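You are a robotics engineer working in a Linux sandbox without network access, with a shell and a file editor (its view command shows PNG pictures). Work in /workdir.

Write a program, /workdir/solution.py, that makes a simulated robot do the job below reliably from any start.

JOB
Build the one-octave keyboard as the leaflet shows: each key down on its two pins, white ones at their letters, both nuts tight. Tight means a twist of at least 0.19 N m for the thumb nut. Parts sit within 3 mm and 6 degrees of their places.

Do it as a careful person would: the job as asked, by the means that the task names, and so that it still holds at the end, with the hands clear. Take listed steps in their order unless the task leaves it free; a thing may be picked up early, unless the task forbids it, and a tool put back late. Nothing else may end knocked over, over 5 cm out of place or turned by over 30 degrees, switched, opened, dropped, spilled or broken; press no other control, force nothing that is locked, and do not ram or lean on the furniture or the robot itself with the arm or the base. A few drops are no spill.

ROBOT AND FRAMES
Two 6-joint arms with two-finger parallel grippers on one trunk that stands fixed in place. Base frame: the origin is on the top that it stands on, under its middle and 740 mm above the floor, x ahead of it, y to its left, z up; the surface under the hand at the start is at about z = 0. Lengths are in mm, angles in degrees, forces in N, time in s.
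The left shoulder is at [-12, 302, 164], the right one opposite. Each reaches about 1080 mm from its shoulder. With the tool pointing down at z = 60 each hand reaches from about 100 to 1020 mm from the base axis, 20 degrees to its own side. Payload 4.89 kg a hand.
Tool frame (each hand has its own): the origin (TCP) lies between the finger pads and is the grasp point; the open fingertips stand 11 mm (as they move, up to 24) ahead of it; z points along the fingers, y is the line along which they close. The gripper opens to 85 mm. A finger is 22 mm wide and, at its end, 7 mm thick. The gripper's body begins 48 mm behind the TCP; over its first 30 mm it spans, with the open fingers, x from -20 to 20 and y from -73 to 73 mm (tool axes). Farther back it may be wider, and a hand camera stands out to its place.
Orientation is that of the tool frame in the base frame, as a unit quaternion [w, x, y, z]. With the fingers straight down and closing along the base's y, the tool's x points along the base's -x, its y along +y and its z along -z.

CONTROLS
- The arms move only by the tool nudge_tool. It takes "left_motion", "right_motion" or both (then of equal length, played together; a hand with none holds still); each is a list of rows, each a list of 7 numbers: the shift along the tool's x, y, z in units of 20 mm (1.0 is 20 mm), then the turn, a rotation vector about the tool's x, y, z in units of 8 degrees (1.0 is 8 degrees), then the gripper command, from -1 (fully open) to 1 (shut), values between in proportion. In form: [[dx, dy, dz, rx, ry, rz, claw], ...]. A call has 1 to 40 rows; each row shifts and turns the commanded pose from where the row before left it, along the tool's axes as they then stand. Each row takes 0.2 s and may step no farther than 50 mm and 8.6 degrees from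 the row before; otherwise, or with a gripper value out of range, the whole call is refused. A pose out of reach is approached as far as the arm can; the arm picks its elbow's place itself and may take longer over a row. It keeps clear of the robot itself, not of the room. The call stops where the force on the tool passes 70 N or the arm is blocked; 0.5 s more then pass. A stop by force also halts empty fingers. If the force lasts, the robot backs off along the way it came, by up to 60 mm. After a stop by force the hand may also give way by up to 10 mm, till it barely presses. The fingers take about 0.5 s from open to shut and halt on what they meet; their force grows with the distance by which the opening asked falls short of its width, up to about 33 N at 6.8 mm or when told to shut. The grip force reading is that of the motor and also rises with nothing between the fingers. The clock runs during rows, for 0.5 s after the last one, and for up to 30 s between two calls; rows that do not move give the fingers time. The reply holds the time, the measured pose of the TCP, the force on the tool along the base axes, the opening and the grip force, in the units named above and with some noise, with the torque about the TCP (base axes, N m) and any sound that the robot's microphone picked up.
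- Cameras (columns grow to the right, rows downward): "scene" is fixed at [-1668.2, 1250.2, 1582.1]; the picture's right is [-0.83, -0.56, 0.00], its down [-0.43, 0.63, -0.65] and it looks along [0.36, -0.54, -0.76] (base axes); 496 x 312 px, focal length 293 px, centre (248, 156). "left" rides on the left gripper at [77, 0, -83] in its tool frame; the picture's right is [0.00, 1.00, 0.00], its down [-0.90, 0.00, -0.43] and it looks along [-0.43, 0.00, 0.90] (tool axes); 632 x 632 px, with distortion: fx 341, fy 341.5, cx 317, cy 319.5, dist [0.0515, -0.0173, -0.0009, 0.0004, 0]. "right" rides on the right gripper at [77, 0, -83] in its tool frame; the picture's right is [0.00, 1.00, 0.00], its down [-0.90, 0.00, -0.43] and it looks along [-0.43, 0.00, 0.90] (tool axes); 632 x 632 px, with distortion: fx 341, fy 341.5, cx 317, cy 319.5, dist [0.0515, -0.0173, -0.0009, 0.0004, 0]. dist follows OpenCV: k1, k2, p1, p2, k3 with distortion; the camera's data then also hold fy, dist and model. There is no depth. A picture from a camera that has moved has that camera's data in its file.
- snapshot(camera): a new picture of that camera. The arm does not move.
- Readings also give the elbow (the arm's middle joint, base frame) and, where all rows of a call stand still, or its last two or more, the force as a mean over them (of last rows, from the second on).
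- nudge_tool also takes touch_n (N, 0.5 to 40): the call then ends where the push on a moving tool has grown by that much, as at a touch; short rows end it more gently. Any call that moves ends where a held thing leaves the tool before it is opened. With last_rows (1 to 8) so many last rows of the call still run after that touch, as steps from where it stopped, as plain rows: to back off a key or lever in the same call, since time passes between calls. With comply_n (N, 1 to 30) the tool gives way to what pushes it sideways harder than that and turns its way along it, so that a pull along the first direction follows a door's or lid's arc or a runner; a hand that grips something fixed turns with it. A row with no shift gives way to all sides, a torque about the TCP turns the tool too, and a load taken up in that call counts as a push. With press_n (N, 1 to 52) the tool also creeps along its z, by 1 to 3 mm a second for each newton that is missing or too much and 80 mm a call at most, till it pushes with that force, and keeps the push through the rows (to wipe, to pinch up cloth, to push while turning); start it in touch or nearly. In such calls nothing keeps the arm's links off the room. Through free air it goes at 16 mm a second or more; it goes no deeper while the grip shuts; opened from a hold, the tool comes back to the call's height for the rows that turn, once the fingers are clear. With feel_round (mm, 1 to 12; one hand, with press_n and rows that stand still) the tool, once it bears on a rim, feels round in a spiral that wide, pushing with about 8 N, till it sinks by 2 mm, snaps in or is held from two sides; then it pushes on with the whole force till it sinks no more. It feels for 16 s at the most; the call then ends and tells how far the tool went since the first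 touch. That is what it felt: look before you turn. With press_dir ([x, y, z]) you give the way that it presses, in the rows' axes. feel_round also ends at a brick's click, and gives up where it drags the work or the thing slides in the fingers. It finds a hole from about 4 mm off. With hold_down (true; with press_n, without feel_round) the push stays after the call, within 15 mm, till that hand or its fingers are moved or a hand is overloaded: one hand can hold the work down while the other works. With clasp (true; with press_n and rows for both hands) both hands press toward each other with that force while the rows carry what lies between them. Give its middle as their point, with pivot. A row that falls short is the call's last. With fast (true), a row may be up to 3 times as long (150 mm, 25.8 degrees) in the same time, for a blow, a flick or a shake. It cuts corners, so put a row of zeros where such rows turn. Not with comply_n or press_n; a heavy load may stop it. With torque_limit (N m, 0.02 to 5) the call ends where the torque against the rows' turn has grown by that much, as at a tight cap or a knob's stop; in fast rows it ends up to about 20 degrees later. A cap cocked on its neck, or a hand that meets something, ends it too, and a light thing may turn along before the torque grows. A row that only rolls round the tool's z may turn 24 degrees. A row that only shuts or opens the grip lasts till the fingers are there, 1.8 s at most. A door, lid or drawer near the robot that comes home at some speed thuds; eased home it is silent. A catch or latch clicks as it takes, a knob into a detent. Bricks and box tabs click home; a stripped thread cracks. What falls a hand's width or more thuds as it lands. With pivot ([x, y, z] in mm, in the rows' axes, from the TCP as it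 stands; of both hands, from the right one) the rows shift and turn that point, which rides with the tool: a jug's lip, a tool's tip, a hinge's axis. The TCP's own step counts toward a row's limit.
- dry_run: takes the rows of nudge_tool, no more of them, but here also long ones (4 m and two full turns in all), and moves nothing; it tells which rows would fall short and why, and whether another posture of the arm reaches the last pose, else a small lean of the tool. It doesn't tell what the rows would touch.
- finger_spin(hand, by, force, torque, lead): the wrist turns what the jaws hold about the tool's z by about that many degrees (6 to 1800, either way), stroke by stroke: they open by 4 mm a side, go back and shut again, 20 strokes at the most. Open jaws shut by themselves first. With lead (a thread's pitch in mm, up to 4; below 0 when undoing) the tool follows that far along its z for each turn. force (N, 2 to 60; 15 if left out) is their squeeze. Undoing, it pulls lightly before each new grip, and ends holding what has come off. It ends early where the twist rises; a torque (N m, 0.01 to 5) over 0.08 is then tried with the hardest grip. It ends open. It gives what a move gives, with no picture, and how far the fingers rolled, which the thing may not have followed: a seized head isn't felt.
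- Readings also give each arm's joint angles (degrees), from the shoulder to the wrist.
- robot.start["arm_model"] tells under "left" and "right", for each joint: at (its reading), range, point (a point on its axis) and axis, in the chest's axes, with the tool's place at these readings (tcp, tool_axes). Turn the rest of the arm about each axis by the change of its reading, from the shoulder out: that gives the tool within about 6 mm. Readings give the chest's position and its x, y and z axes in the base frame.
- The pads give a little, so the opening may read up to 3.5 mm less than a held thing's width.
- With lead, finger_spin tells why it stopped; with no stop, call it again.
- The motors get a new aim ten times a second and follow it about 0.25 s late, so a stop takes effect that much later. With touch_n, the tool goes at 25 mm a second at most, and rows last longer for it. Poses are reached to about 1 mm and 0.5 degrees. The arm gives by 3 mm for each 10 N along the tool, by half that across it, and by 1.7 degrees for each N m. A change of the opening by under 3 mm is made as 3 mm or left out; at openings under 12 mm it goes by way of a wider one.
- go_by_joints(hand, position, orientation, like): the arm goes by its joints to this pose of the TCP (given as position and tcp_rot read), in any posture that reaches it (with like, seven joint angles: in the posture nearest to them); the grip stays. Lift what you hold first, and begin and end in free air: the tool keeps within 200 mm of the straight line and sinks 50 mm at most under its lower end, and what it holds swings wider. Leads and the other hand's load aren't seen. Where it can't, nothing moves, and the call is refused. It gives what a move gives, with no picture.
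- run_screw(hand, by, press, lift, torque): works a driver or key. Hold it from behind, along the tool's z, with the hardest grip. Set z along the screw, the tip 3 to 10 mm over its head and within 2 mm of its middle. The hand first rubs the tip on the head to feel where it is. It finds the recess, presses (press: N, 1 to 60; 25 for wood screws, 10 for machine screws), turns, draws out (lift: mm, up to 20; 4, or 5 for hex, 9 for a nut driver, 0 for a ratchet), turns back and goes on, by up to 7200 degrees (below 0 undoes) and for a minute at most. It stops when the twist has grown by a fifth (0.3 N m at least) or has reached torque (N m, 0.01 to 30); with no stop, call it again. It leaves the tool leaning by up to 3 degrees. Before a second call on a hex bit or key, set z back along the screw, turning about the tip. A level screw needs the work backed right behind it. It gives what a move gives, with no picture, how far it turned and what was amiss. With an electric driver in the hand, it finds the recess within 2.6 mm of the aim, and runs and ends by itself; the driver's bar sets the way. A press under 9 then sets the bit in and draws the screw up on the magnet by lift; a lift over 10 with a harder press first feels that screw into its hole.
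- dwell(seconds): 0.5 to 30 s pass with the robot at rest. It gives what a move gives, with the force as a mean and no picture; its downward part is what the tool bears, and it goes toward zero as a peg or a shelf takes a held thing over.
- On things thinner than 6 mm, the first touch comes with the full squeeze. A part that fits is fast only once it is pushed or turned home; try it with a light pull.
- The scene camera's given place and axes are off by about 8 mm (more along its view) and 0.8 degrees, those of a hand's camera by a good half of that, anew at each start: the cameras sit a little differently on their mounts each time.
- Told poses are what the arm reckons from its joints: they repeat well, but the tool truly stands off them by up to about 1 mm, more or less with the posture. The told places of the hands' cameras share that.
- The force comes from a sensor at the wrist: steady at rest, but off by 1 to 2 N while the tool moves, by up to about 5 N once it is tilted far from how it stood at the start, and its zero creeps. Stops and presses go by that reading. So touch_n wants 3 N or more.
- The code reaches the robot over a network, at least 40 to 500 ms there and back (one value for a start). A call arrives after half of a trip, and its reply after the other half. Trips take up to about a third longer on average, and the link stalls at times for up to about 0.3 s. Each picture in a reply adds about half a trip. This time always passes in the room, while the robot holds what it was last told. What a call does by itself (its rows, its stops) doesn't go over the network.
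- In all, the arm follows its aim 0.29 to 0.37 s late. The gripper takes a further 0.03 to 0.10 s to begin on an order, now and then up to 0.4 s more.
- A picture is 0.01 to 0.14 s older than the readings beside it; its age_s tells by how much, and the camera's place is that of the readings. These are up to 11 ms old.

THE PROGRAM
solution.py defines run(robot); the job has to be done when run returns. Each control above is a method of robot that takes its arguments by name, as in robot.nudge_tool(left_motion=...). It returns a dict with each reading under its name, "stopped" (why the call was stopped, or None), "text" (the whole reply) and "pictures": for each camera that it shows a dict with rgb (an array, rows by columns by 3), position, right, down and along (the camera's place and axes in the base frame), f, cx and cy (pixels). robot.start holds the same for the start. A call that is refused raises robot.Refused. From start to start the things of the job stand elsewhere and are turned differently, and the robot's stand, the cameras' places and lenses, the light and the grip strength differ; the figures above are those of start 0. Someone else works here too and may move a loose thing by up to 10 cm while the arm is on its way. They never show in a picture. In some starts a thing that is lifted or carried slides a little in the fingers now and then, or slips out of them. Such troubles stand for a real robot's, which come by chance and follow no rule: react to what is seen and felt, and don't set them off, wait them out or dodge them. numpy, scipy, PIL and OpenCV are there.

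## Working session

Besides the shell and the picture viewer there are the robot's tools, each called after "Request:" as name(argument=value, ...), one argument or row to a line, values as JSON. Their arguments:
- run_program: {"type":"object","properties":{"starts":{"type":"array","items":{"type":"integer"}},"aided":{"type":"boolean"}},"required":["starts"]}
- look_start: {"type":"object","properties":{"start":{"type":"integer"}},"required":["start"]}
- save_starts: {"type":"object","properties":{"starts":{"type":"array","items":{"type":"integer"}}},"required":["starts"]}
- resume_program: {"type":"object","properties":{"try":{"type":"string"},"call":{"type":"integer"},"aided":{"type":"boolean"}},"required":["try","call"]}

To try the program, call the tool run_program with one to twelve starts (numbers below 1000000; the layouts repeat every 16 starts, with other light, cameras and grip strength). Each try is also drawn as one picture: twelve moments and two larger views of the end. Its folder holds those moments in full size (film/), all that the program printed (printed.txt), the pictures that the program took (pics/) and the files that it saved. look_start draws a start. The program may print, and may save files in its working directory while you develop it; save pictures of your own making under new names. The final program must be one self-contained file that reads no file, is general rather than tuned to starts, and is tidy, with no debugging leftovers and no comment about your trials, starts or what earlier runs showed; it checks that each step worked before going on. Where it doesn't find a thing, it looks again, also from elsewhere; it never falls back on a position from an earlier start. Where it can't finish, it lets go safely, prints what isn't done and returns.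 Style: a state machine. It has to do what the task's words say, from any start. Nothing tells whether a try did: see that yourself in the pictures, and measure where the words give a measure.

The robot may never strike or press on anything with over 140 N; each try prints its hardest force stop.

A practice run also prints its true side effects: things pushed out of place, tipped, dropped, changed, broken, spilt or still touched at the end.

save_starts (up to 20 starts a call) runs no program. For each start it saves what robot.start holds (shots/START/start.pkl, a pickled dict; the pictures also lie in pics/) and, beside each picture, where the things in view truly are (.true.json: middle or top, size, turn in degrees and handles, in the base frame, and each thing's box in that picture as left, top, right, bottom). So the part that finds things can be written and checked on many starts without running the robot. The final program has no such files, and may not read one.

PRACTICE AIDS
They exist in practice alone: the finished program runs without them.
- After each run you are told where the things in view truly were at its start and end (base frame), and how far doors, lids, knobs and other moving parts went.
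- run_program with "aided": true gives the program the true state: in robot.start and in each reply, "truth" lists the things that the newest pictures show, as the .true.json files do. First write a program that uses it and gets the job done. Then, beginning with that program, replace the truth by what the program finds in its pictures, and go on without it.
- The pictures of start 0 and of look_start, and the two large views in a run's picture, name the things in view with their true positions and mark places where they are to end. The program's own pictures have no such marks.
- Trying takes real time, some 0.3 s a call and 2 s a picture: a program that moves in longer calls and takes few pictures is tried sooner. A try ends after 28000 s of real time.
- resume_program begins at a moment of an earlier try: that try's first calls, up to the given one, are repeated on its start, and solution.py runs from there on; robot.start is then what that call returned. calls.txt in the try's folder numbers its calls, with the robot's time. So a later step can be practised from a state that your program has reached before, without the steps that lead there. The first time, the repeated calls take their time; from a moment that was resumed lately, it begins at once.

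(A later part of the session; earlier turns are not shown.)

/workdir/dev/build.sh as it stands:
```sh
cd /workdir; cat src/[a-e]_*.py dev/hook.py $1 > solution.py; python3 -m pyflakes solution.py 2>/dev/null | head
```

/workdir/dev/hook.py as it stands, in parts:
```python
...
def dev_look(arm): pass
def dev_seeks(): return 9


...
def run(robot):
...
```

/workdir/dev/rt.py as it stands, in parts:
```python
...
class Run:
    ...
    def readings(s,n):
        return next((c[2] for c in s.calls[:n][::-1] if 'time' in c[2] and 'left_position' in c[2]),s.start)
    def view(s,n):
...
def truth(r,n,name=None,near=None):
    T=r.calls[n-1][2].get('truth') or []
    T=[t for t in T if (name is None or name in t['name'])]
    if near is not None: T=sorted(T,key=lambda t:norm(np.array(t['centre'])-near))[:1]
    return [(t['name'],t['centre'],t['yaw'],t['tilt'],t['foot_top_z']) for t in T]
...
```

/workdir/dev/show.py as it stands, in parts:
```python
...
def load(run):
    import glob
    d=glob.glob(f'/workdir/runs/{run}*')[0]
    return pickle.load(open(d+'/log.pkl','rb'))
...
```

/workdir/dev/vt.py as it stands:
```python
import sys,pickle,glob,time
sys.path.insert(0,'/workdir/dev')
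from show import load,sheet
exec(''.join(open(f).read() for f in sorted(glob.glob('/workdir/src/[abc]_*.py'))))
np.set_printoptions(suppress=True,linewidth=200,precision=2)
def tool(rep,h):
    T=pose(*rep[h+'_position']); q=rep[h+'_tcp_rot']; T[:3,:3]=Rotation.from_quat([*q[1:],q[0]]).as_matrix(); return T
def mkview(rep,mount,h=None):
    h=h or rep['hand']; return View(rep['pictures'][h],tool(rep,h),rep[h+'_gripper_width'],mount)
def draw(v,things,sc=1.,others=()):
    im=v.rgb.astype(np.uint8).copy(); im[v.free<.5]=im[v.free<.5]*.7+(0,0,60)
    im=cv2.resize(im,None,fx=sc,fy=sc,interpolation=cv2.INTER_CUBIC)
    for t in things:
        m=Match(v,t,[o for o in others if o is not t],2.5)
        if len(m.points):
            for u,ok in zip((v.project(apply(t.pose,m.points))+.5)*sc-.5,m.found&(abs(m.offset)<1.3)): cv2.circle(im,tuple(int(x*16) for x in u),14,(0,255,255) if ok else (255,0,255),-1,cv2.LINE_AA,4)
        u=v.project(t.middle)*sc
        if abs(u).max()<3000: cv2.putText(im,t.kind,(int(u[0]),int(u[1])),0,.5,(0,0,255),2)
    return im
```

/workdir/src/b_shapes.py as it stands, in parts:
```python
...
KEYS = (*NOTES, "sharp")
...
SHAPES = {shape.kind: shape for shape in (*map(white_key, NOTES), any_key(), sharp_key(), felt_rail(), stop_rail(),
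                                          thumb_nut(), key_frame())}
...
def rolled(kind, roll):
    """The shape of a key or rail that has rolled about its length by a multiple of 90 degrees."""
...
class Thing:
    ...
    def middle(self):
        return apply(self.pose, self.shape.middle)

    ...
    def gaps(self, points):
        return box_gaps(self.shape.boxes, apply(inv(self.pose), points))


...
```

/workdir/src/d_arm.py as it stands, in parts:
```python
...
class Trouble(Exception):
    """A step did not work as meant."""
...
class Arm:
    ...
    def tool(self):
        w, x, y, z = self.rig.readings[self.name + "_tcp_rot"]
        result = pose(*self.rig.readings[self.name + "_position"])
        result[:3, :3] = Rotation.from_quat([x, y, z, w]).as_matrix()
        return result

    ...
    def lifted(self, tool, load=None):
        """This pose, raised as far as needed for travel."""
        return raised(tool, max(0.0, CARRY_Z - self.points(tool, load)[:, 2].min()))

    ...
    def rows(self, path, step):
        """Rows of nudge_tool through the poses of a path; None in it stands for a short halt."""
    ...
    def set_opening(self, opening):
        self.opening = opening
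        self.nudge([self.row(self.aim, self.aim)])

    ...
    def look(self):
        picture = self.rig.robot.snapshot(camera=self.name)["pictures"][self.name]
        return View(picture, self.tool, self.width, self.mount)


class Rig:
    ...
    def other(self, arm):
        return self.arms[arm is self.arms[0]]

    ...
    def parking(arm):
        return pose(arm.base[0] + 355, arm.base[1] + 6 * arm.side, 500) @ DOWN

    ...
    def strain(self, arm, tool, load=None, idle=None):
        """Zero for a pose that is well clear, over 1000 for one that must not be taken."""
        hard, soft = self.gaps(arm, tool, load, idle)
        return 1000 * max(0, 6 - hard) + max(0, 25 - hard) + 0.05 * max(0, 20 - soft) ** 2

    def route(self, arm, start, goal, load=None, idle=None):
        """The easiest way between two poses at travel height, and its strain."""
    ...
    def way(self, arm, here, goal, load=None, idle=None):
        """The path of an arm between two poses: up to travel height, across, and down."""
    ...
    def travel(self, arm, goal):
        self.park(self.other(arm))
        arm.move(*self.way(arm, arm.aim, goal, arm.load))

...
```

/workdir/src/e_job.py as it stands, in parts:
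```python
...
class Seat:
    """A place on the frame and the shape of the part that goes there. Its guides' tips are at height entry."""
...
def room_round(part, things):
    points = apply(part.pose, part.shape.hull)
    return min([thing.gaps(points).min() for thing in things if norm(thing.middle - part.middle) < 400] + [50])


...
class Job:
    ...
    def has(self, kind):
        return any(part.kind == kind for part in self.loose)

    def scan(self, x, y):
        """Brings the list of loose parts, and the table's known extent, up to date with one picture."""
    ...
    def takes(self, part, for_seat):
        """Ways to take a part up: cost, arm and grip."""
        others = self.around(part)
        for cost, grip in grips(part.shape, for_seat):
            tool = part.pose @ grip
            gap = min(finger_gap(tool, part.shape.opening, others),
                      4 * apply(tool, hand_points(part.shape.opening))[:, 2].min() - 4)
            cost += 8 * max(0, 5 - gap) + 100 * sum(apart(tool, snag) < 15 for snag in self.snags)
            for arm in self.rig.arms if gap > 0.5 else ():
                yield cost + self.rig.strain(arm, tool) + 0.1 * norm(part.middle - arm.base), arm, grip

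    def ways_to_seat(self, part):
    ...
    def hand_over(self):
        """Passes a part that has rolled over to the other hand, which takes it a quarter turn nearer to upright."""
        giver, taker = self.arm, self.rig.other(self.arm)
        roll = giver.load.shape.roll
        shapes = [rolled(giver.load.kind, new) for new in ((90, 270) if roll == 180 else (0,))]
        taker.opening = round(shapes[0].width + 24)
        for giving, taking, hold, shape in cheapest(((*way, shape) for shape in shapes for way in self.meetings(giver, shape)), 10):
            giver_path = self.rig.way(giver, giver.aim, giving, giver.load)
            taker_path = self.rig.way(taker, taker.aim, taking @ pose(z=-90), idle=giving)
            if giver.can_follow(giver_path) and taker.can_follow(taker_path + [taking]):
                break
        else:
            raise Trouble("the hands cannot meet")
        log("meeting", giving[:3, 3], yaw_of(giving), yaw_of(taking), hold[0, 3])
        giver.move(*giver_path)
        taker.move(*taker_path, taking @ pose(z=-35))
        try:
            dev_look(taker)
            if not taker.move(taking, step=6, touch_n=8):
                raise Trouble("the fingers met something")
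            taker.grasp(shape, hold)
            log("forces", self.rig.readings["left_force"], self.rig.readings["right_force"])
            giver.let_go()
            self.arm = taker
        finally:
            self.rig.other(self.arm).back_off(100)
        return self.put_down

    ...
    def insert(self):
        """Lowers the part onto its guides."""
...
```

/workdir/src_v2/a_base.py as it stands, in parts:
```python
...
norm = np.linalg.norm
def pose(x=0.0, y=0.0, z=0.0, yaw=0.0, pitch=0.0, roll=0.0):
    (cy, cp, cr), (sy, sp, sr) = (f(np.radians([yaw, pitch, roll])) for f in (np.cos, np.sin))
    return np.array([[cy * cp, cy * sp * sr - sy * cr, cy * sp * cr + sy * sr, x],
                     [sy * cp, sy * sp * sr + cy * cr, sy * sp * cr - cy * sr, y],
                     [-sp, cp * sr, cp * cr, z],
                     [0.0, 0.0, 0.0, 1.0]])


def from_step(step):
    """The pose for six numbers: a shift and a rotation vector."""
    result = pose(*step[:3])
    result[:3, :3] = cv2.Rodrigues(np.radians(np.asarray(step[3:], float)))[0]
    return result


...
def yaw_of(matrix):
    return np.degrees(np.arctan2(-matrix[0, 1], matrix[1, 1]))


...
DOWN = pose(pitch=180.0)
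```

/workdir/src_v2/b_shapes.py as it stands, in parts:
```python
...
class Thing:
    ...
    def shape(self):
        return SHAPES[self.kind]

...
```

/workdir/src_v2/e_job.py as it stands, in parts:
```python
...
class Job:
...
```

```bash
cd /workdir && cat > dev/mock.py <<'E'
"""Kinematic mock: tests the state machine and the planner, with vision replaced by the truth."""
import sys,pickle,glob,json,time,os
os.chdir('/tmp')
exec(''.join(open(f).read() for f in sorted(glob.glob('/workdir/src/[a-e]_*.py'))+['/workdir/dev/hook.py']))
VERBOSE=len(sys.argv)>3
LOG=[]
def log(*a):
    LOG.append(' '.join(str(round(float(x),1)) if isinstance(x,(float,np.floating)) else str(x) for x in a))
    if VERBOSE and not LOG[-1].startswith(('  ','frame','check','width','in hand','down','pre-')): print(LOG[-1][:170])
save_state=lambda j:None; save_seek=lambda *a:None
LAY=pickle.load(open('/workdir/dev/layouts.pkl','rb'))
class V:
    def __init__(s,t): s.tool=t
class Robot:
    class Refused(Exception): pass
    def __init__(s,n):
        s.start=pickle.load(open(f'/workdir/shots/{n}/start.pkl','rb')); s.r={k:v for k,v in s.start.items() if k!='pictures'}; s.job=None; s.rows=0; s.worst=[1e9,1e9]
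    def nudge_tool(s,left_motion=None,right_motion=None,**o):
        h='left' if left_motion else 'right'; rows=left_motion or right_motion; arm=[a for a in s.job.rig.arms if a.name==h][0]; T=arm.tool
        assert 1<=len(rows)<=40
        for r in rows:
            assert norm(r[:3])*20<=50 and norm(r[3:6])*8<=8.6, r
            T=T@from_step(np.array(r[:6])*(20,20,20,8,8,8)); s.rows+=1
            g=s.job.rig.gaps(arm,T,arm.load,s.job.rig.other(arm).tool); s.worst=np.minimum(s.worst,g)
        q=Rotation.from_matrix(T[:3,:3]).as_quat(); w=(1-rows[-1][6])*42.5
        f=sys._getframe(3)
        if f.f_code.co_name=='grasp': w=f.f_locals['shape'].width
        elif arm.load: w=arm.load.shape.width
        s.r={**s.r,h+'_position':list(T[:3,3]),h+'_tcp_rot':[q[3],*q[:3]],h+'_gripper_width':w,'stopped':None,'time':s.rows*.2,'text':''}
        return s.r
    def dry_run(s,**k): return {'text':'every row is in reach'}
    def finger_spin(s,**k): return {**s.r,'stopped':'the twist at the wrist rose to the torque asked for'}
Arm.look=lambda s:V(s.tool)
fit=lambda *a,**k:(1.,1.); support=lambda *a,**k:(1.,1.); is_steady=lambda *a:True
def trial(n,seed):
    global find_frame,find_parts,table_edge,find_stray,dev_drop
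    rng=np.random.default_rng(seed); L=LAY[n]; robot=Robot(n); job=Job(robot); robot.job=job; LOG.clear()
    find_frame=lambda v:(Thing(SHAPES['frame'],L['frame']),1.); first=[Thing(SHAPES[k],p) for k,p in L['parts']]
    def find_parts(v,o):
        r=first[:]; first.clear(); return r
    table_edge=lambda v,side,known,t:max(known,-L['frame'][1,3]+540 if side<0 else 640)
    def dev_drop(job):
        if seed and rng.random()<.25 and job.seat.kind!='nut':
            job.origin=job.part.pose; job.rig.readings[job.arm.name+'_gripper_width']=0; raise Trouble('dropped')
    def find_stray(views,kind,others,hints):
        if hasattr(job,'dragged'): p=job.dragged; del job.dragged; return p
        sh=rolled(kind,int(rng.choice([0,90,180,270])))
        for _ in range(200):
            if rng.random()<.3: p=job.frame.pose@pose(rng.normal(0,20),rng.normal(0,50),rng.uniform(40,65),rng.normal(0,20),rng.normal(0,8),rng.normal(0,10))
            else: p=job.origin@pose(rng.normal(0,15),rng.normal(0,20),-sh.low[2],rng.normal(0,8))
            t=Thing(sh,p)
            if room_round(t,others)>0 and abs(t.middle[1])<job.rig.edge[-1]-30: return t
    pa=Job.press_at
    def press_at(s,arm,tool,shifts,force):
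        pa(s,arm,tool,shifts,force); s.dragged=Thing(s.part.shape,pose(*(tool[:3,:2]@np.sum(shifts,0)))@s.part.pose)
    job.press_at=press_at.__get__(job)
    t=time.process_time(); job.run()
    c=lambda w:sum(l.startswith(w) for l in LOG)
    print(' start',n,seed,'rows',robot.rows,'gaps',robot.worst.round(),'cpu',round(time.process_time()-t),'drops',c('DROPPED'),'meet',c('meeting'),'drag',c('drag'),[l[8:] for l in LOG if l.startswith('TROUBLE') and 'dropped' not in l],flush=True)
if __name__=='__main__':
    for n in eval(sys.argv[1]):
        for seed in eval(sys.argv[2]): trial(n,seed)
E
python3 - <<'E'
import json,glob,pickle,sys
for n in (0,6):
    names={}
    for f in glob.glob(f'/workdir/shots/{n}/**/*.true.json',recursive=True):
        d=json.load(open(f)); d=d if isinstance(d,list) else list(d.values())[0]
        for t in d: names.setdefault(t['name'],set()).add((tuple(t.get('centre',t.get('middle',()))),t.get('yaw')))
    print(n,{k:list(v)[:2] for k,v in names.items()})
E
cat dev/t2.py | head -30
```

```text
from vt import *
def tname(n): return n[5].upper() if n.startswith('note ') else {'sharp key':'sharp','thumb nut':'nut'}.get(n,n)
ims=[]
for s in (0,1,2,3,5,6,7,9):
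    L=dict(load(f'006_start{s}')); mount,F=pickle.load(open(f'cal{s}.pk','rb')); F=Thing('frame',F)
    T={}
    for r in L.values():
        for t in r['truth']: T[(t['name'],tuple(t['centre']))]=(tname(t['name']),np.array(t['centre'],float))
    for n in ('R0','R1','R2','K0','K1','L0','L1','L2'):
        v=mkview(L[n],mount if n[0]!='L' else np.eye(4)); t0=time.time(); P=find_parts(v,[F]); o=[]; got=set()
        for p in P:
            k,(kind,c)=min(T.items(),key=lambda kv:norm(kv[1][1][:2]-p.middle[:2])); e=norm(c[:2]-p.middle[:2]); got.add(k)
            bad=e>(40 if p.kind=='key' else 20) or not(kind==p.kind or p.kind=='key' and kind in [*NOTES,'sharp'])
            o.append(f"{p.kind[:2]}{p.q*10:.0f}"+(f"!!{kind}" if bad else ''))
        miss=[kind for k,(kind,c) in T.items() if k not in got and kind in SHAPES and v.shows((c+np.array([[-40,0,0],[40,0,0]])*(kind!='nut')),[F]).all()]
        print(s,n,' '.join(o),'MISS',miss,round(time.time()-t0,1))
        if f'{s}{n}' in sys.argv: ims.append(draw(v,P,others=[F]))
if ims: sheet(ims,3,'../v/s1.png')Traceback (most recent call last):
  File "<stdin>", line 6, in <module>
TypeError: 'float' object is not iterable
```

```bash
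cd /workdir && python3 - <<'E'
import json,glob,pickle,sys
def load(n):
    out={}
    for f in glob.glob(f'/workdir/shots/{n}/**/*.true.json',recursive=True):
        d=json.load(open(f)); d=d if isinstance(d,list) else [v for v in d.values() if isinstance(v,list)][0]
        for t in d: out[t['name'],tuple(t['centre'])]=t['yaw']
    return out
for n in range(16):
    L=load(n); print(n,len(L),' '.join(f"{k[0][5] if k[0].startswith('note') else k[0][:2]}:{y:.0f}" for k,y in L.items()) if n<3 else '',end=';')
E
```

```text
0 16 ke:-89 c:-89 sh:-90 d:-93 sh:-90 e:-90 f:-87 sh:-90 g:-89 sh:-92 a:90 sh:-89 b:-85 fe:-179 st:-174 ke:-90;1 16 ke:-90 c:-90 sh:83 d:-82 sh:-92 e:-90 f:-90 sh:-90 g:91 sh:-87 a:-88 sh:-91 b:-89 fe:164 st:-3 ke:-91;2 16 ke:-89 c:-91 sh:-89 d:-96 sh:-94 e:-90 f:-90 sh:-92 g:-91 sh:-91 a:-90 sh:-93 b:-91 fe:179 st:11 ke:-89;3 16 ;4 16 ;5 16 ;6 15 ;Traceback (most recent call last):
  File "<stdin>", line 9, in <module>
  File "<stdin>", line 6, in load
KeyError: 'yaw'
```

```bash
cd /workdir && cat > dev/mklay.py <<'E'
import json,glob,pickle
exec(''.join(open(f).read() for f in sorted(glob.glob('/workdir/src/[ab]_*.py'))))
def load(n):
    out={}
    for f in glob.glob(f'/workdir/shots/{n}/**/*.true.json',recursive=True):
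        d=json.load(open(f)); d=d if isinstance(d,list) else [v for v in d.values() if isinstance(v,list)][0]
        for t in d: out[t['name'],tuple(t['centre'])]=t.get('yaw',0)
    return out
NUTS={0:[(190,85),(202,216)],1:[(39,-159),(109,-159)],2:[(89,-240),(61,-89)],3:[(50,-128),(145,84)],9:[(125,-310),(107,-191)]}
LAY={}
for n in range(16):
    parts=[]
    for (name,c),yaw in load(n).items():
        k=name[5].upper() if name.startswith('note') else {'sharp key':'sharp','key frame':'frame','thumb nut':'nut'}.get(name,name)
        if k not in SHAPES or k=='nut': continue
        p=pose(c[0],c[1],0,yaw+90*(not k.endswith('rail')))@pose(*-SHAPES[k].middle[:2])
        if k=='frame': F=p
        else: parts.append((k,p))
    parts+=[('nut',pose(*q)) for q in NUTS.get(n,[(69,61),(102,-204)])]
    LAY[n]=dict(frame=F,parts=parts); print(n,len(parts),end='; ')
pickle.dump(LAY,open('/workdir/dev/layouts.pkl','wb'))
E
python3 dev/mklay.py; python3 dev/mock.py [0,1] [0]
```

```text
0 16; 1 16; 2 16; 3 16; 4 16; 5 16; 6 15; 7 16; 8 16; 9 16; 10 15; 11 16; 12 15; 13 16; 14 16; 15 16; Traceback (most recent call last):
  File "/workdir/dev/mock.py", line 62, in <module>
    for seed in eval(sys.argv[2]): trial(n,seed)
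                                   ~~~~~^^^^^^^^
  File "/workdir/dev/mock.py", line 57, in trial
    t=time.process_time(); job.run()
                           ~~~~~~~^^
  File "<string>", line 1453, in run
  File "<string>", line 1166, in locate
  File "<string>", line 1028, in seek
  File "/workdir/dev/mock.py", line 50, in find_stray
    else: p=job.origin@pose(rng.normal(0,15),rng.normal(0,20),-sh.low[2],rng.normal(0,8))
            ^^^^^^^^^^
AttributeError: 'Job' object has no attribute 'origin'
```

```bash
cd /workdir && python3 dev/mock.py [0] [0] v 2>&1 | head -30 | cut -c1-150
```

```text
calibrated right 1.0 [0. 0. 0. 0. 0. 0.] [322.15 -78.74   0.  ] 1.0
scan 310 -258.7 [618, 640] C(313,-291) sharp(337,87) D(297,-500) sharp(348,116) E(376,-375) F(308,-235) sharp(332,155) G(272,-550) sharp(342,190) A(29
scan 310 -438.7 [618, 640] C(313,-291) sharp(337,87) D(297,-500) sharp(348,116) E(376,-375) F(308,-235) sharp(332,155) G(272,-550) sharp(342,190) A(29
calibrated left 1.0 [0. 0. 0. 0. 0. 0.] [322.15 -78.74   0.  ] 1.0
scan 310 121.3 [618, 640] C(313,-291) sharp(337,87) D(297,-500) sharp(348,116) E(376,-375) F(308,-235) sharp(332,155) G(272,-550) sharp(342,190) A(296
scan 310 301.3 [618, 640] C(313,-291) sharp(337,87) D(297,-500) sharp(348,116) E(376,-375) F(308,-235) sharp(332,155) G(272,-550) sharp(342,190) A(296
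===== the felt rail 24.2
plan left felt rail [383. 297.   7.] [ 12.     0.    27.39   0.    -0.   180.  ] False
TROUBLE the fingers did not close on the part
===== the felt rail 28.4
seek felt rail 383.0 297.0
found (270, array([336.67, -74.5 ,  69.06]), array([ 8.68, 11.07,  7.33]))
===== the felt rail 31.2
plan right felt rail [336.67 -74.5   69.06] [ 0.    0.   27.48  0.   -0.    0.  ] True
TROUBLE the fingers did not close on the part
===== the felt rail 38.0
seek felt rail 336.7 -74.5
Traceback (most recent call last):
  File "/workdir/dev/mock.py", line 62, in <module>
    for seed in eval(sys.argv[2]): trial(n,seed)
                                   ~~~~~^^^^^^^^
  File "/workdir/dev/mock.py", line 57, in trial
    t=time.process_time(); job.run()
                           ~~~~~~~^^
  File "<string>", line 1453, in run
  File "<string>", line 1166, in locate
  File "<string>", line 1028, in seek
  File "/workdir/dev/mock.py", line 50, in find_stray
    else: p=job.origin@pose(rng.normal(0,15),rng.normal(0,20),-sh.low[2],rng.normal(0,8))
            ^^^^^^^^^^
```

```bash
cd /workdir && sed -i 's/_getframe(3)/_getframe(4)/' dev/mock.py && timeout 560 python3 dev/mock.py "range(16)" [0] 2>&1 | cut -c1-250
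```

```text
The keyboard is built.
 start 0 0 rows 1229 gaps [14. 10.] cpu 16 drops 0 meet 0 drag 0 []
The keyboard is built.
 start 1 0 rows 1235 gaps [21.  4.] cpu 16 drops 0 meet 0 drag 0 []
The keyboard is built.
 start 2 0 rows 1182 gaps [ 6. 12.] cpu 18 drops 0 meet 0 drag 0 []
The keyboard is built.
 start 3 0 rows 1192 gaps [23. 12.] cpu 17 drops 0 meet 0 drag 0 []
The keyboard is built.
 start 4 0 rows 1372 gaps [  9. -36.] cpu 60 drops 0 meet 0 drag 0 []
The keyboard is built.
 start 5 0 rows 1231 gaps [ 11. -15.] cpu 13 drops 0 meet 0 drag 0 []
The keyboard is built.
 start 6 0 rows 1696 gaps [ 10. -36.] cpu 34 drops 0 meet 1 drag 0 []
Traceback (most recent call last):
  File "/workdir/dev/mock.py", line 62, in <module>
    for seed in eval(sys.argv[2]): trial(n,seed)
                                   ~~~~~^^^^^^^^
  File "/workdir/dev/mock.py", line 57, in trial
    t=time.process_time(); job.run()
                           ~~~~~~~^^
  File "<string>", line 1453, in run
  File "<string>", line 1184, in search
  File "<string>", line 1184, in <genexpr>
  File "<string>", line 1028, in seek
  File "/workdir/dev/mock.py", line 50, in find_stray
    else: p=job.origin@pose(rng.normal(0,15),rng.normal(0,20),-sh.low[2],rng.normal(0,8))
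            ^^^^^^^^^^
AttributeError: 'Job' object has no attribute 'origin'
```

```bash
cd /workdir && python3 - <<'E'
import pickle,numpy as np
L=pickle.load(open('dev/layouts.pkl','rb'))
for n in (4,5,6,10,12): print(n,L[n]['frame'][:2,3].round(),[(k[:2],*map(int,p[:2,3])) for k,p in L[n]['parts']])
s=open('dev/mock.py').read()
s=s.replace("s.worst=np.minimum(s.worst,g)","s.worst=np.minimum(s.worst,g)\n            if g[1]<-5 and VERBOSE: print('    TIGHT',h,T[:3,3].round(),round(yaw_of(T)),np.round(g))")
open('dev/mock.py','w').write(s)
E
python3 dev/mock.py [4,5] [0] v 2>&1 | grep -B2 TIGHT | cut -c1-150 | head -50
```

```text
4 [366. -95.] [('C', 327, -286), ('sh', 333, 65), ('D', 309, -493), ('sh', 343, 122), ('E', 351, -390), ('F', 327, -239), ('sh', 327, 157), ('G', 225, -569), ('sh', 363, 197), ('A', 383, -338), ('sh', 284, 247), ('B', 324, -452), ('fe', 351, 298), ('st', 305, 363), ('nu', 69, 61), ('nu', 102, -204)]
5 [ 333. -183.] [('C', 421, -392), ('sh', 324, -30), ('D', 319, -606), ('sh', 337, 19), ('E', 365, -489), ('F', 349, -341), ('sh', 312, 53), ('G', 364, -658), ('sh', 380, 93), ('A', 391, -449), ('sh', 250, 136), ('B', 327, -540), ('fe', 354, 204), ('st', 207, 254), ('nu', 69, 61), ('nu', 102, -204)]
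6 [364. -26.] [('C', 278, -235), ('sh', 360, 132), ('D', 327, -449), ('E', 332, -337), ('F', 264, -178), ('sh', 312, 212), ('G', 393, -506), ('sh', 327, 248), ('A', 327, -289), ('sh', 266, 282), ('B', 385, -396), ('fe', 231, 362), ('st', 264, 410), ('nu', 69, 61), ('nu', 102, -204)]
10 [ 355. -197.] [('C', 327, -390), ('sh', 333, -37), ('D', 257, -586), ('sh', 311, 25), ('E', 304, -490), ('F', 327, -339), ('sh', 351, 60), ('G', 333, -643), ('sh', 352, 100), ('A', 327, -439), ('sh', 426, 158), ('B', 365, -543), ('st', 487, 240), ('nu', 69, 61), ('nu', 102, -204)]
12 [ 363. -278.] [('C', 327, -490), ('sh', 338, -117), ('D', 297, -730), ('sh', 327, -82), ('E', 343, -588), ('F', 321, -437), ('sh', 337, -40), ('G', 421, -783), ('sh', 402, 0), ('A', 311, -540), ('sh', 446, 58), ('B', 405, -646), ('st', 484, 144), ('nu', 69, 61), ('nu', 102, -204)]
===== the right nut 227.8
plan left nut [ 102.  -204.     6.5] [  0.     0.    27.07   0.    -0.   150.  ] True
    TIGHT left [ 102. -204.  128.] 150 [113. -22.]
    TIGHT left [ 102. -204.  128.] 150 [113. -22.]
    TIGHT left [ 102. -204.  128.] 150 [113. -22.]
    TIGHT left [ 102. -204.   96.] 150 [113. -35.]
    TIGHT left [ 102. -204.   65.] 150 [113. -20.]
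    TIGHT left [ 102. -204.   60.] 150 [113. -16.]
    TIGHT left [ 102. -204.   56.] 150 [113. -12.]
    TIGHT left [ 102. -204.   51.] 150 [113.  -8.]
    TIGHT left [ 102. -204.   45.] 150 [113.  -5.]
    TIGHT left [ 102. -204.   62.] 150 [113. -17.]
    TIGHT left [ 102. -204.   97.] 150 [113. -36.]
    TIGHT left [ 102. -204.  132.] 150 [113. -22.]
    TIGHT left [ 116. -187.  132.] 150 [108. -12.]
--
===== the key C 101.2
plan right C [ 415. -397.    9.] [62.    0.   31.49  0.   -0.    0.  ] False
    TIGHT right [ 483. -392.   66.] 0 [ 35. -15.]
--
===== the stop rail 193.8
plan right stop rail [207. 254.   7.] [-40.     0.    27.24   0.    -0.     0.  ] False
    TIGHT right [247. 253. 132.] 178 [178. -10.]
```

```bash
cd /workdir && python3 - <<'E'
s=open('dev/mklay.py').read()
s=s.replace("    parts+=[('nut'","    parts+={6:[('sharp',pose(330,172))],10:[('felt rail',pose(300,215))],12:[('felt rail',pose(300,120))]}.get(n,[])\n    parts+=[('nut'")
open('dev/mklay.py','w').write(s)
E
python3 dev/mklay.py >/dev/null; cat > /tmp/t.py <<'E'
import sys; sys.argv=['x']; sys.path.insert(0,'/workdir/dev')
import mock
from mock import *
f=Job.feasible
def feas(s,*w):
    t=time.time(); r=f(s,*w)
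    if not r: print(s.seat.name,w[0].name,round(yaw_of(w[1].pose@w[2])),w[3] is not None and round(yaw_of(w[3]@w[2])),round(s.rig.strain(w[0],w[1].pose@w[2])),round(time.time()-t,1),end=' | ')
    return r
Job.feasible=feas
trial(4,0)
E
python3 /tmp/t.py
```

```text
the right nut right 0 0 0 0.7 | the right nut right 30 0 0 0.8 | the right nut right -60 0 0 0.8 | the right nut right -60 -60 0 0.8 | the right nut right 60 0 0 0.8 | the right nut right 60 60 0 0.8 | the right nut right -90 0 0 1.0 | the right nut right -90 -60 0 0.9 | the right nut right 90 0 0 1.0 | the right nut right 30 60 0 0.8 | the right nut right 90 60 0 0.9 | the right nut right 0 -60 0 0.8 | the right nut right 120 0 0 1.5 | the right nut right 120 60 0 1.3 | the right nut right 0 60 0 0.7 | the right nut right -120 0 1 1.1 | the right nut right -90 False 0 0.9 | the right nut right -60 False 0 0.8 | the right nut right 30 False 0 0.8 | the right nut right 60 False 0 0.9 | the right nut right 90 False 0 1.0 | the right nut right 120 False 0 1.1 | the right nut right 180 False 0 1.3 | the right nut right 0 False 0 0.7 | the right nut right -120 False 1 1.1 | the right nut right -150 False 17 1.3 | The keyboard is built.
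 start 4 0 rows 1372 gaps [  9. -36.] cpu 45 drops 0 meet 0 drag 0 []
```

```bash
cd /workdir && cat > /tmp/t.py <<'E'
import sys; sys.argv=['x']; sys.path.insert(0,'/workdir/dev')
import mock
from mock import *
robot=Robot(4); job=Job(robot); rig=job.rig; rig.edge={1:640,-1:635}; arm=rig.arms[0]; arm.opening=38
for here in (rig.parking(arm),pose(381,-175,200)@DOWN):
  goal=pose(102,-204,27)@DOWN
  print(rig.gaps(arm,goal),rig.gaps(arm,arm.lifted(goal)),rig.gaps(arm,here))
  p,s=rig.route(arm,here,arm.lifted(goal)); print(s,[(*q[:3,3].round().astype(int).tolist(),*np.round(rig.gaps(arm,q)).astype(int).tolist()) for q in p if q is not None])
E
python3 /tmp/t.py
```

```text
(-100.0, -100.0) (np.float64(-55.57583632304966), np.float64(30.91193357823066)) (np.float64(78.41957669708256), np.float64(289.0689661032327))
77752.3003726888 [(428, -426, 463, 76, 283), (441, -426, 426, 74, 279), (454, -426, 388, 73, 253), (467, -426, 351, 71, 220), (480, -426, 314, 69, 186), (446, -406, 297, 87, 203), (411, -386, 280, 103, 216), (377, -366, 263, 119, 184), (343, -345, 246, 134, 150), (308, -325, 229, 148, 117), (274, -305, 212, 160, 88), (239, -285, 196, 148, 64), (205, -265, 179, 105, 38), (171, -244, 162, 49, 19), (136, -224, 145, -10, 14), (102, -204, 128, -56, 31)]
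(-100.0, -100.0) (np.float64(-55.57583632304966), np.float64(30.91193357823066)) (np.float64(123.07130863310874), np.float64(194.45348470795406))
76662.68776418961 [(396, -190, 182, 130, 172), (410, -204, 164, 137, 149), (366, -204, 159, 125, 181), (322, -204, 154, 110, 152), (278, -204, 148, 90, 116), (234, -204, 143, 65, 83), (190, -204, 138, 32, 55), (146, -204, 133, -9, 36), (102, -204, 128, -56, 31)]
```

```bash
cd /workdir && python3 dev/mock.py [4] [0] v 2>&1 | grep -A30 "the left nut" | grep -v TIGHT | cut -c1-150 | head -20; python3 - <<'E'
import pickle
for n in (0,4,7):
    s=pickle.load(open(f'/workdir/shots/{n}/start.pkl','rb')); print(s['arm_model']['right']['point'][0],s['chest position'])
E
```

```text
===== the left nut 213.4
plan left nut [69.  61.   6.5] [   0.      0.     27.07   -0.     -0.   -150.  ] False
{'stopped': 'the twist at the wrist rose to the torque asked for', 'time': 225.60000000000002, 'arm_model': {'left': {'at': [40.47, 7.18, 0.0, 84.72, 
===== the right nut 227.8
plan left nut [ 102.  -204.     6.5] [  0.     0.    27.07   0.    -0.   150.  ] True
put down nut 0 [351.  198.    6.5] -0.0
===== the right nut 255.8
plan left nut [351.  198.    6.5] [ 0.    0.   27.07  0.   -0.    0.  ] False
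{'stopped': 'the twist at the wrist rose to the torque asked for', 'time': 268.6, 'arm_model': {'left': {'at': [40.47, 7.18, 0.0, 84.72, 91.88, 89.65,
The keyboard is built.
 start 4 0 rows 1372 gaps [  9. -36.] cpu 55 drops 0 meet 0 drag 0 []
[60.0, -420.0, 0.0] [0.0, -0.2, 164.0]
[60.0, -420.0, 0.0] [0.0, -0.1, 164.1]
[60.0, -420.0, 0.0] [-0.0, -0.1, 164.0]
```

```bash
cd /workdir && python3 - <<'E'
s=open('src/e_job.py').read()
s=s.replace('''                yield cost + self.rig.strain(arm, tool) + 0.1 * norm(part.middle - arm.base), arm, grip
''','''                strain = max(self.rig.strain(arm, tool), self.rig.strain(arm, arm.lifted(tool)))
                yield cost + strain + 0.1 * norm(part.middle - arm.base), arm, grip
''')
open('src/e_job.py','w').write(s)
E
(timeout 560 python3 dev/mock.py "range(0,16,2)" [1] > /tmp/m0.txt 2>&1 &  timeout 560 python3 dev/mock.py "range(1,16,2)" [2] > /tmp/m1.txt 2>&1; wait); cat /tmp/m0.txt /tmp/m1.txt | grep -v "is built" | cut -c1-330
```

```text
 start 0 1 rows 2469 gaps [ 0. 10.] cpu 41 drops 5 meet 6 drag 1 []
 start 2 1 rows 2564 gaps [ 6. 12.] cpu 47 drops 6 meet 8 drag 0 []
 start 4 1 rows 2570 gaps [ 9. 11.] cpu 41 drops 6 meet 7 drag 0 []
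 start 6 1 rows 2525 gaps [ 10. -17.] cpu 36 drops 5 meet 6 drag 0 []
 start 8 1 rows 2749 gaps [ 9. 11.] cpu 41 drops 7 meet 9 drag 0 []
 start 10 1 rows 2802 gaps [ -9. -59.] cpu 40 drops 8 meet 8 drag 0 []
 start 12 1 rows 2871 gaps [ -3. -53.] cpu 44 drops 6 meet 10 drag 0 []
 start 14 1 rows 2862 gaps [  8. -17.] cpu 46 drops 8 meet 8 drag 0 []
 start 1 2 rows 2212 gaps [9. 3.] cpu 32 drops 4 meet 5 drag 0 []
 start 3 2 rows 2126 gaps [ 3. 12.] cpu 30 drops 4 meet 5 drag 0 []
 start 5 2 rows 2200 gaps [  4. -15.] cpu 32 drops 4 meet 5 drag 0 []
 start 7 2 rows 2469 gaps [ -3. -44.] cpu 33 drops 4 meet 5 drag 0 []
 start 9 2 rows 2273 gaps [6. 7.] cpu 31 drops 4 meet 5 drag 0 []
 start 11 2 rows 2155 gaps [  8. -16.] cpu 31 drops 4 meet 5 drag 0 []
 start 13 2 rows 2142 gaps [1. 9.] cpu 27 drops 4 meet 5 drag 0 []
 start 15 2 rows 1912 gaps [  6. -13.] cpu 29 drops 3 meet 4 drag 0 []
```

```bash
cd /workdir && python3 - <<'E'
s=open('src/e_job.py').read()
s=s.replace("for new in ((90, 270) if roll == 180 else (0,))]","for new in dev_rolls((90, 270) if roll == 180 else (0,))]")
open('src/e_job.py','w').write(s)
s=open('dev/hook.py').read()
s=s.replace("def dev_seeks()","def dev_rolls(r): return r\ndef dev_seeks()")
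open('dev/hook.py','w').write(s)
E
cat > dev/x_data.py <<'E'


# ---- data run: drops on purpose, and forced hand-overs
_Z = [328.5, 337.9, 298.4, 350.0, 330.5, 318.3, 270.2, 284.1, 311.8, 297.6, 306.5, 329.1, 327.9, 287.9, 283.1, 285.5]
_S = dict(n=None, force=None, skipped=set())
_init = Job.__init__
def _job_init(self, robot):
    _init(self, robot)
    n = _S["n"] = int(np.argmin(abs(np.array(_Z) - robot.start["left_position"][2]))); _S["rng"] = np.random.default_rng(n); log("start", n)
    _S["rolls"] = {11: {"the key C sharp": [270], "the key C": [90], "the felt rail": [90]}, 12: {"the key F": [90, 180], "the stop rail": [270], "the key D sharp": [90, 180]}}.get(n, {})
Job.__init__ = _job_init
def dev_seeks(): return 1
def dev_rolls(r):
    f, _S["force"] = _S["force"], None
    return r if f is None else (f,)
def dev_look(arm): arm.look()
def dev_bias(seat): return -1.4 * (_S["n"] in (4, 10) and seat.kind in ("D", "F") ) + 1.0 * (_S["n"] == 4 and seat.kind == "E")
_plan, _pick, _carry, _locate, _choose = Job.plan, Job.pick, Job.carry, Job.locate, Job.choose
def plan(self):
    nxt = _plan(self)
    if _S["rolls"].get(self.seat.name) and nxt == self.pick:
        self.goal = None; _S["force"] = _S["rolls"][self.seat.name].pop(0)
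    return nxt
def pick(self):
    nxt = _pick(self)
    return self.hand_over if _S["force"] is not None else nxt
def carry(self):
    n, rng, arm, i = _S["n"], _S["rng"], self.arm, self.seats.index(self.seat)
    if n in (1, 8, 13): drop, f = i > 0 and rng.random() < 0.7 or (i == 0 and n != 1), rng.choice([0, 0.15, 0.4, 0.7, 1.0], p=[.3, .25, .15, .15, .15])
    elif n in (4, 10): drop, f = i in (10, 12, 14, 15) or (i == 13 and n == 4), (1.0 if i in (10, 14) else 0.6)
    else: drop = False
    if not drop: return _carry(self)
    end = arm.lifted(self.frame.pose @ self.goal @ self.grip, arm.load)
    path = [p for p in self.rig.way(arm, arm.aim, end, arm.load) if p is not None]
    at = path[int(f * (len(path) - 1))] @ pose(roll=rng.uniform(-35, 35) * (f < 1 or rng.random() < .5))
    self.rig.travel(arm, arm.lifted(at, arm.load))
    log("INJECT", self.seat.name, f); part = arm.carried; arm.load = None; arm.set_opening(part.shape.width + 25); self.lost.append(part)
    return self.choose
def locate(self):
    kind = self.lost[0].kind
    nxt = _locate(self)
    if not self.has(kind):
        for seat in self.seats:
            if seat.kind == kind and not seat.filled and seat not in _S["skipped"]: _S["skipped"].add(seat); break
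    elif kind == "sharp" and self.seat.kind == "sharp": _S["skipped"].add(self.seat)
    return nxt
Seat.done = property(lambda s: s in _S["skipped"] or s.tries > 8 or s.filled and s.down and (s.tight or s.kind != "nut"))
def search(self):
    if self.seat.kind in KEYS: self.seat.tries += 9; return self.choose
    for spot in [(200, -150), (200, 100), (130, -250), (130, 200)]:
        self.scan(*spot)
        if self.has(self.seat.kind): return self.choose
    self.seat.tries += 9
    return self.choose
Job.plan, Job.pick, Job.carry, Job.locate, Job.search = plan, pick, carry, locate, search
E
sh dev/build.sh dev/x_data.py; python3 -c "import solution"
```

```text
(no output)
```

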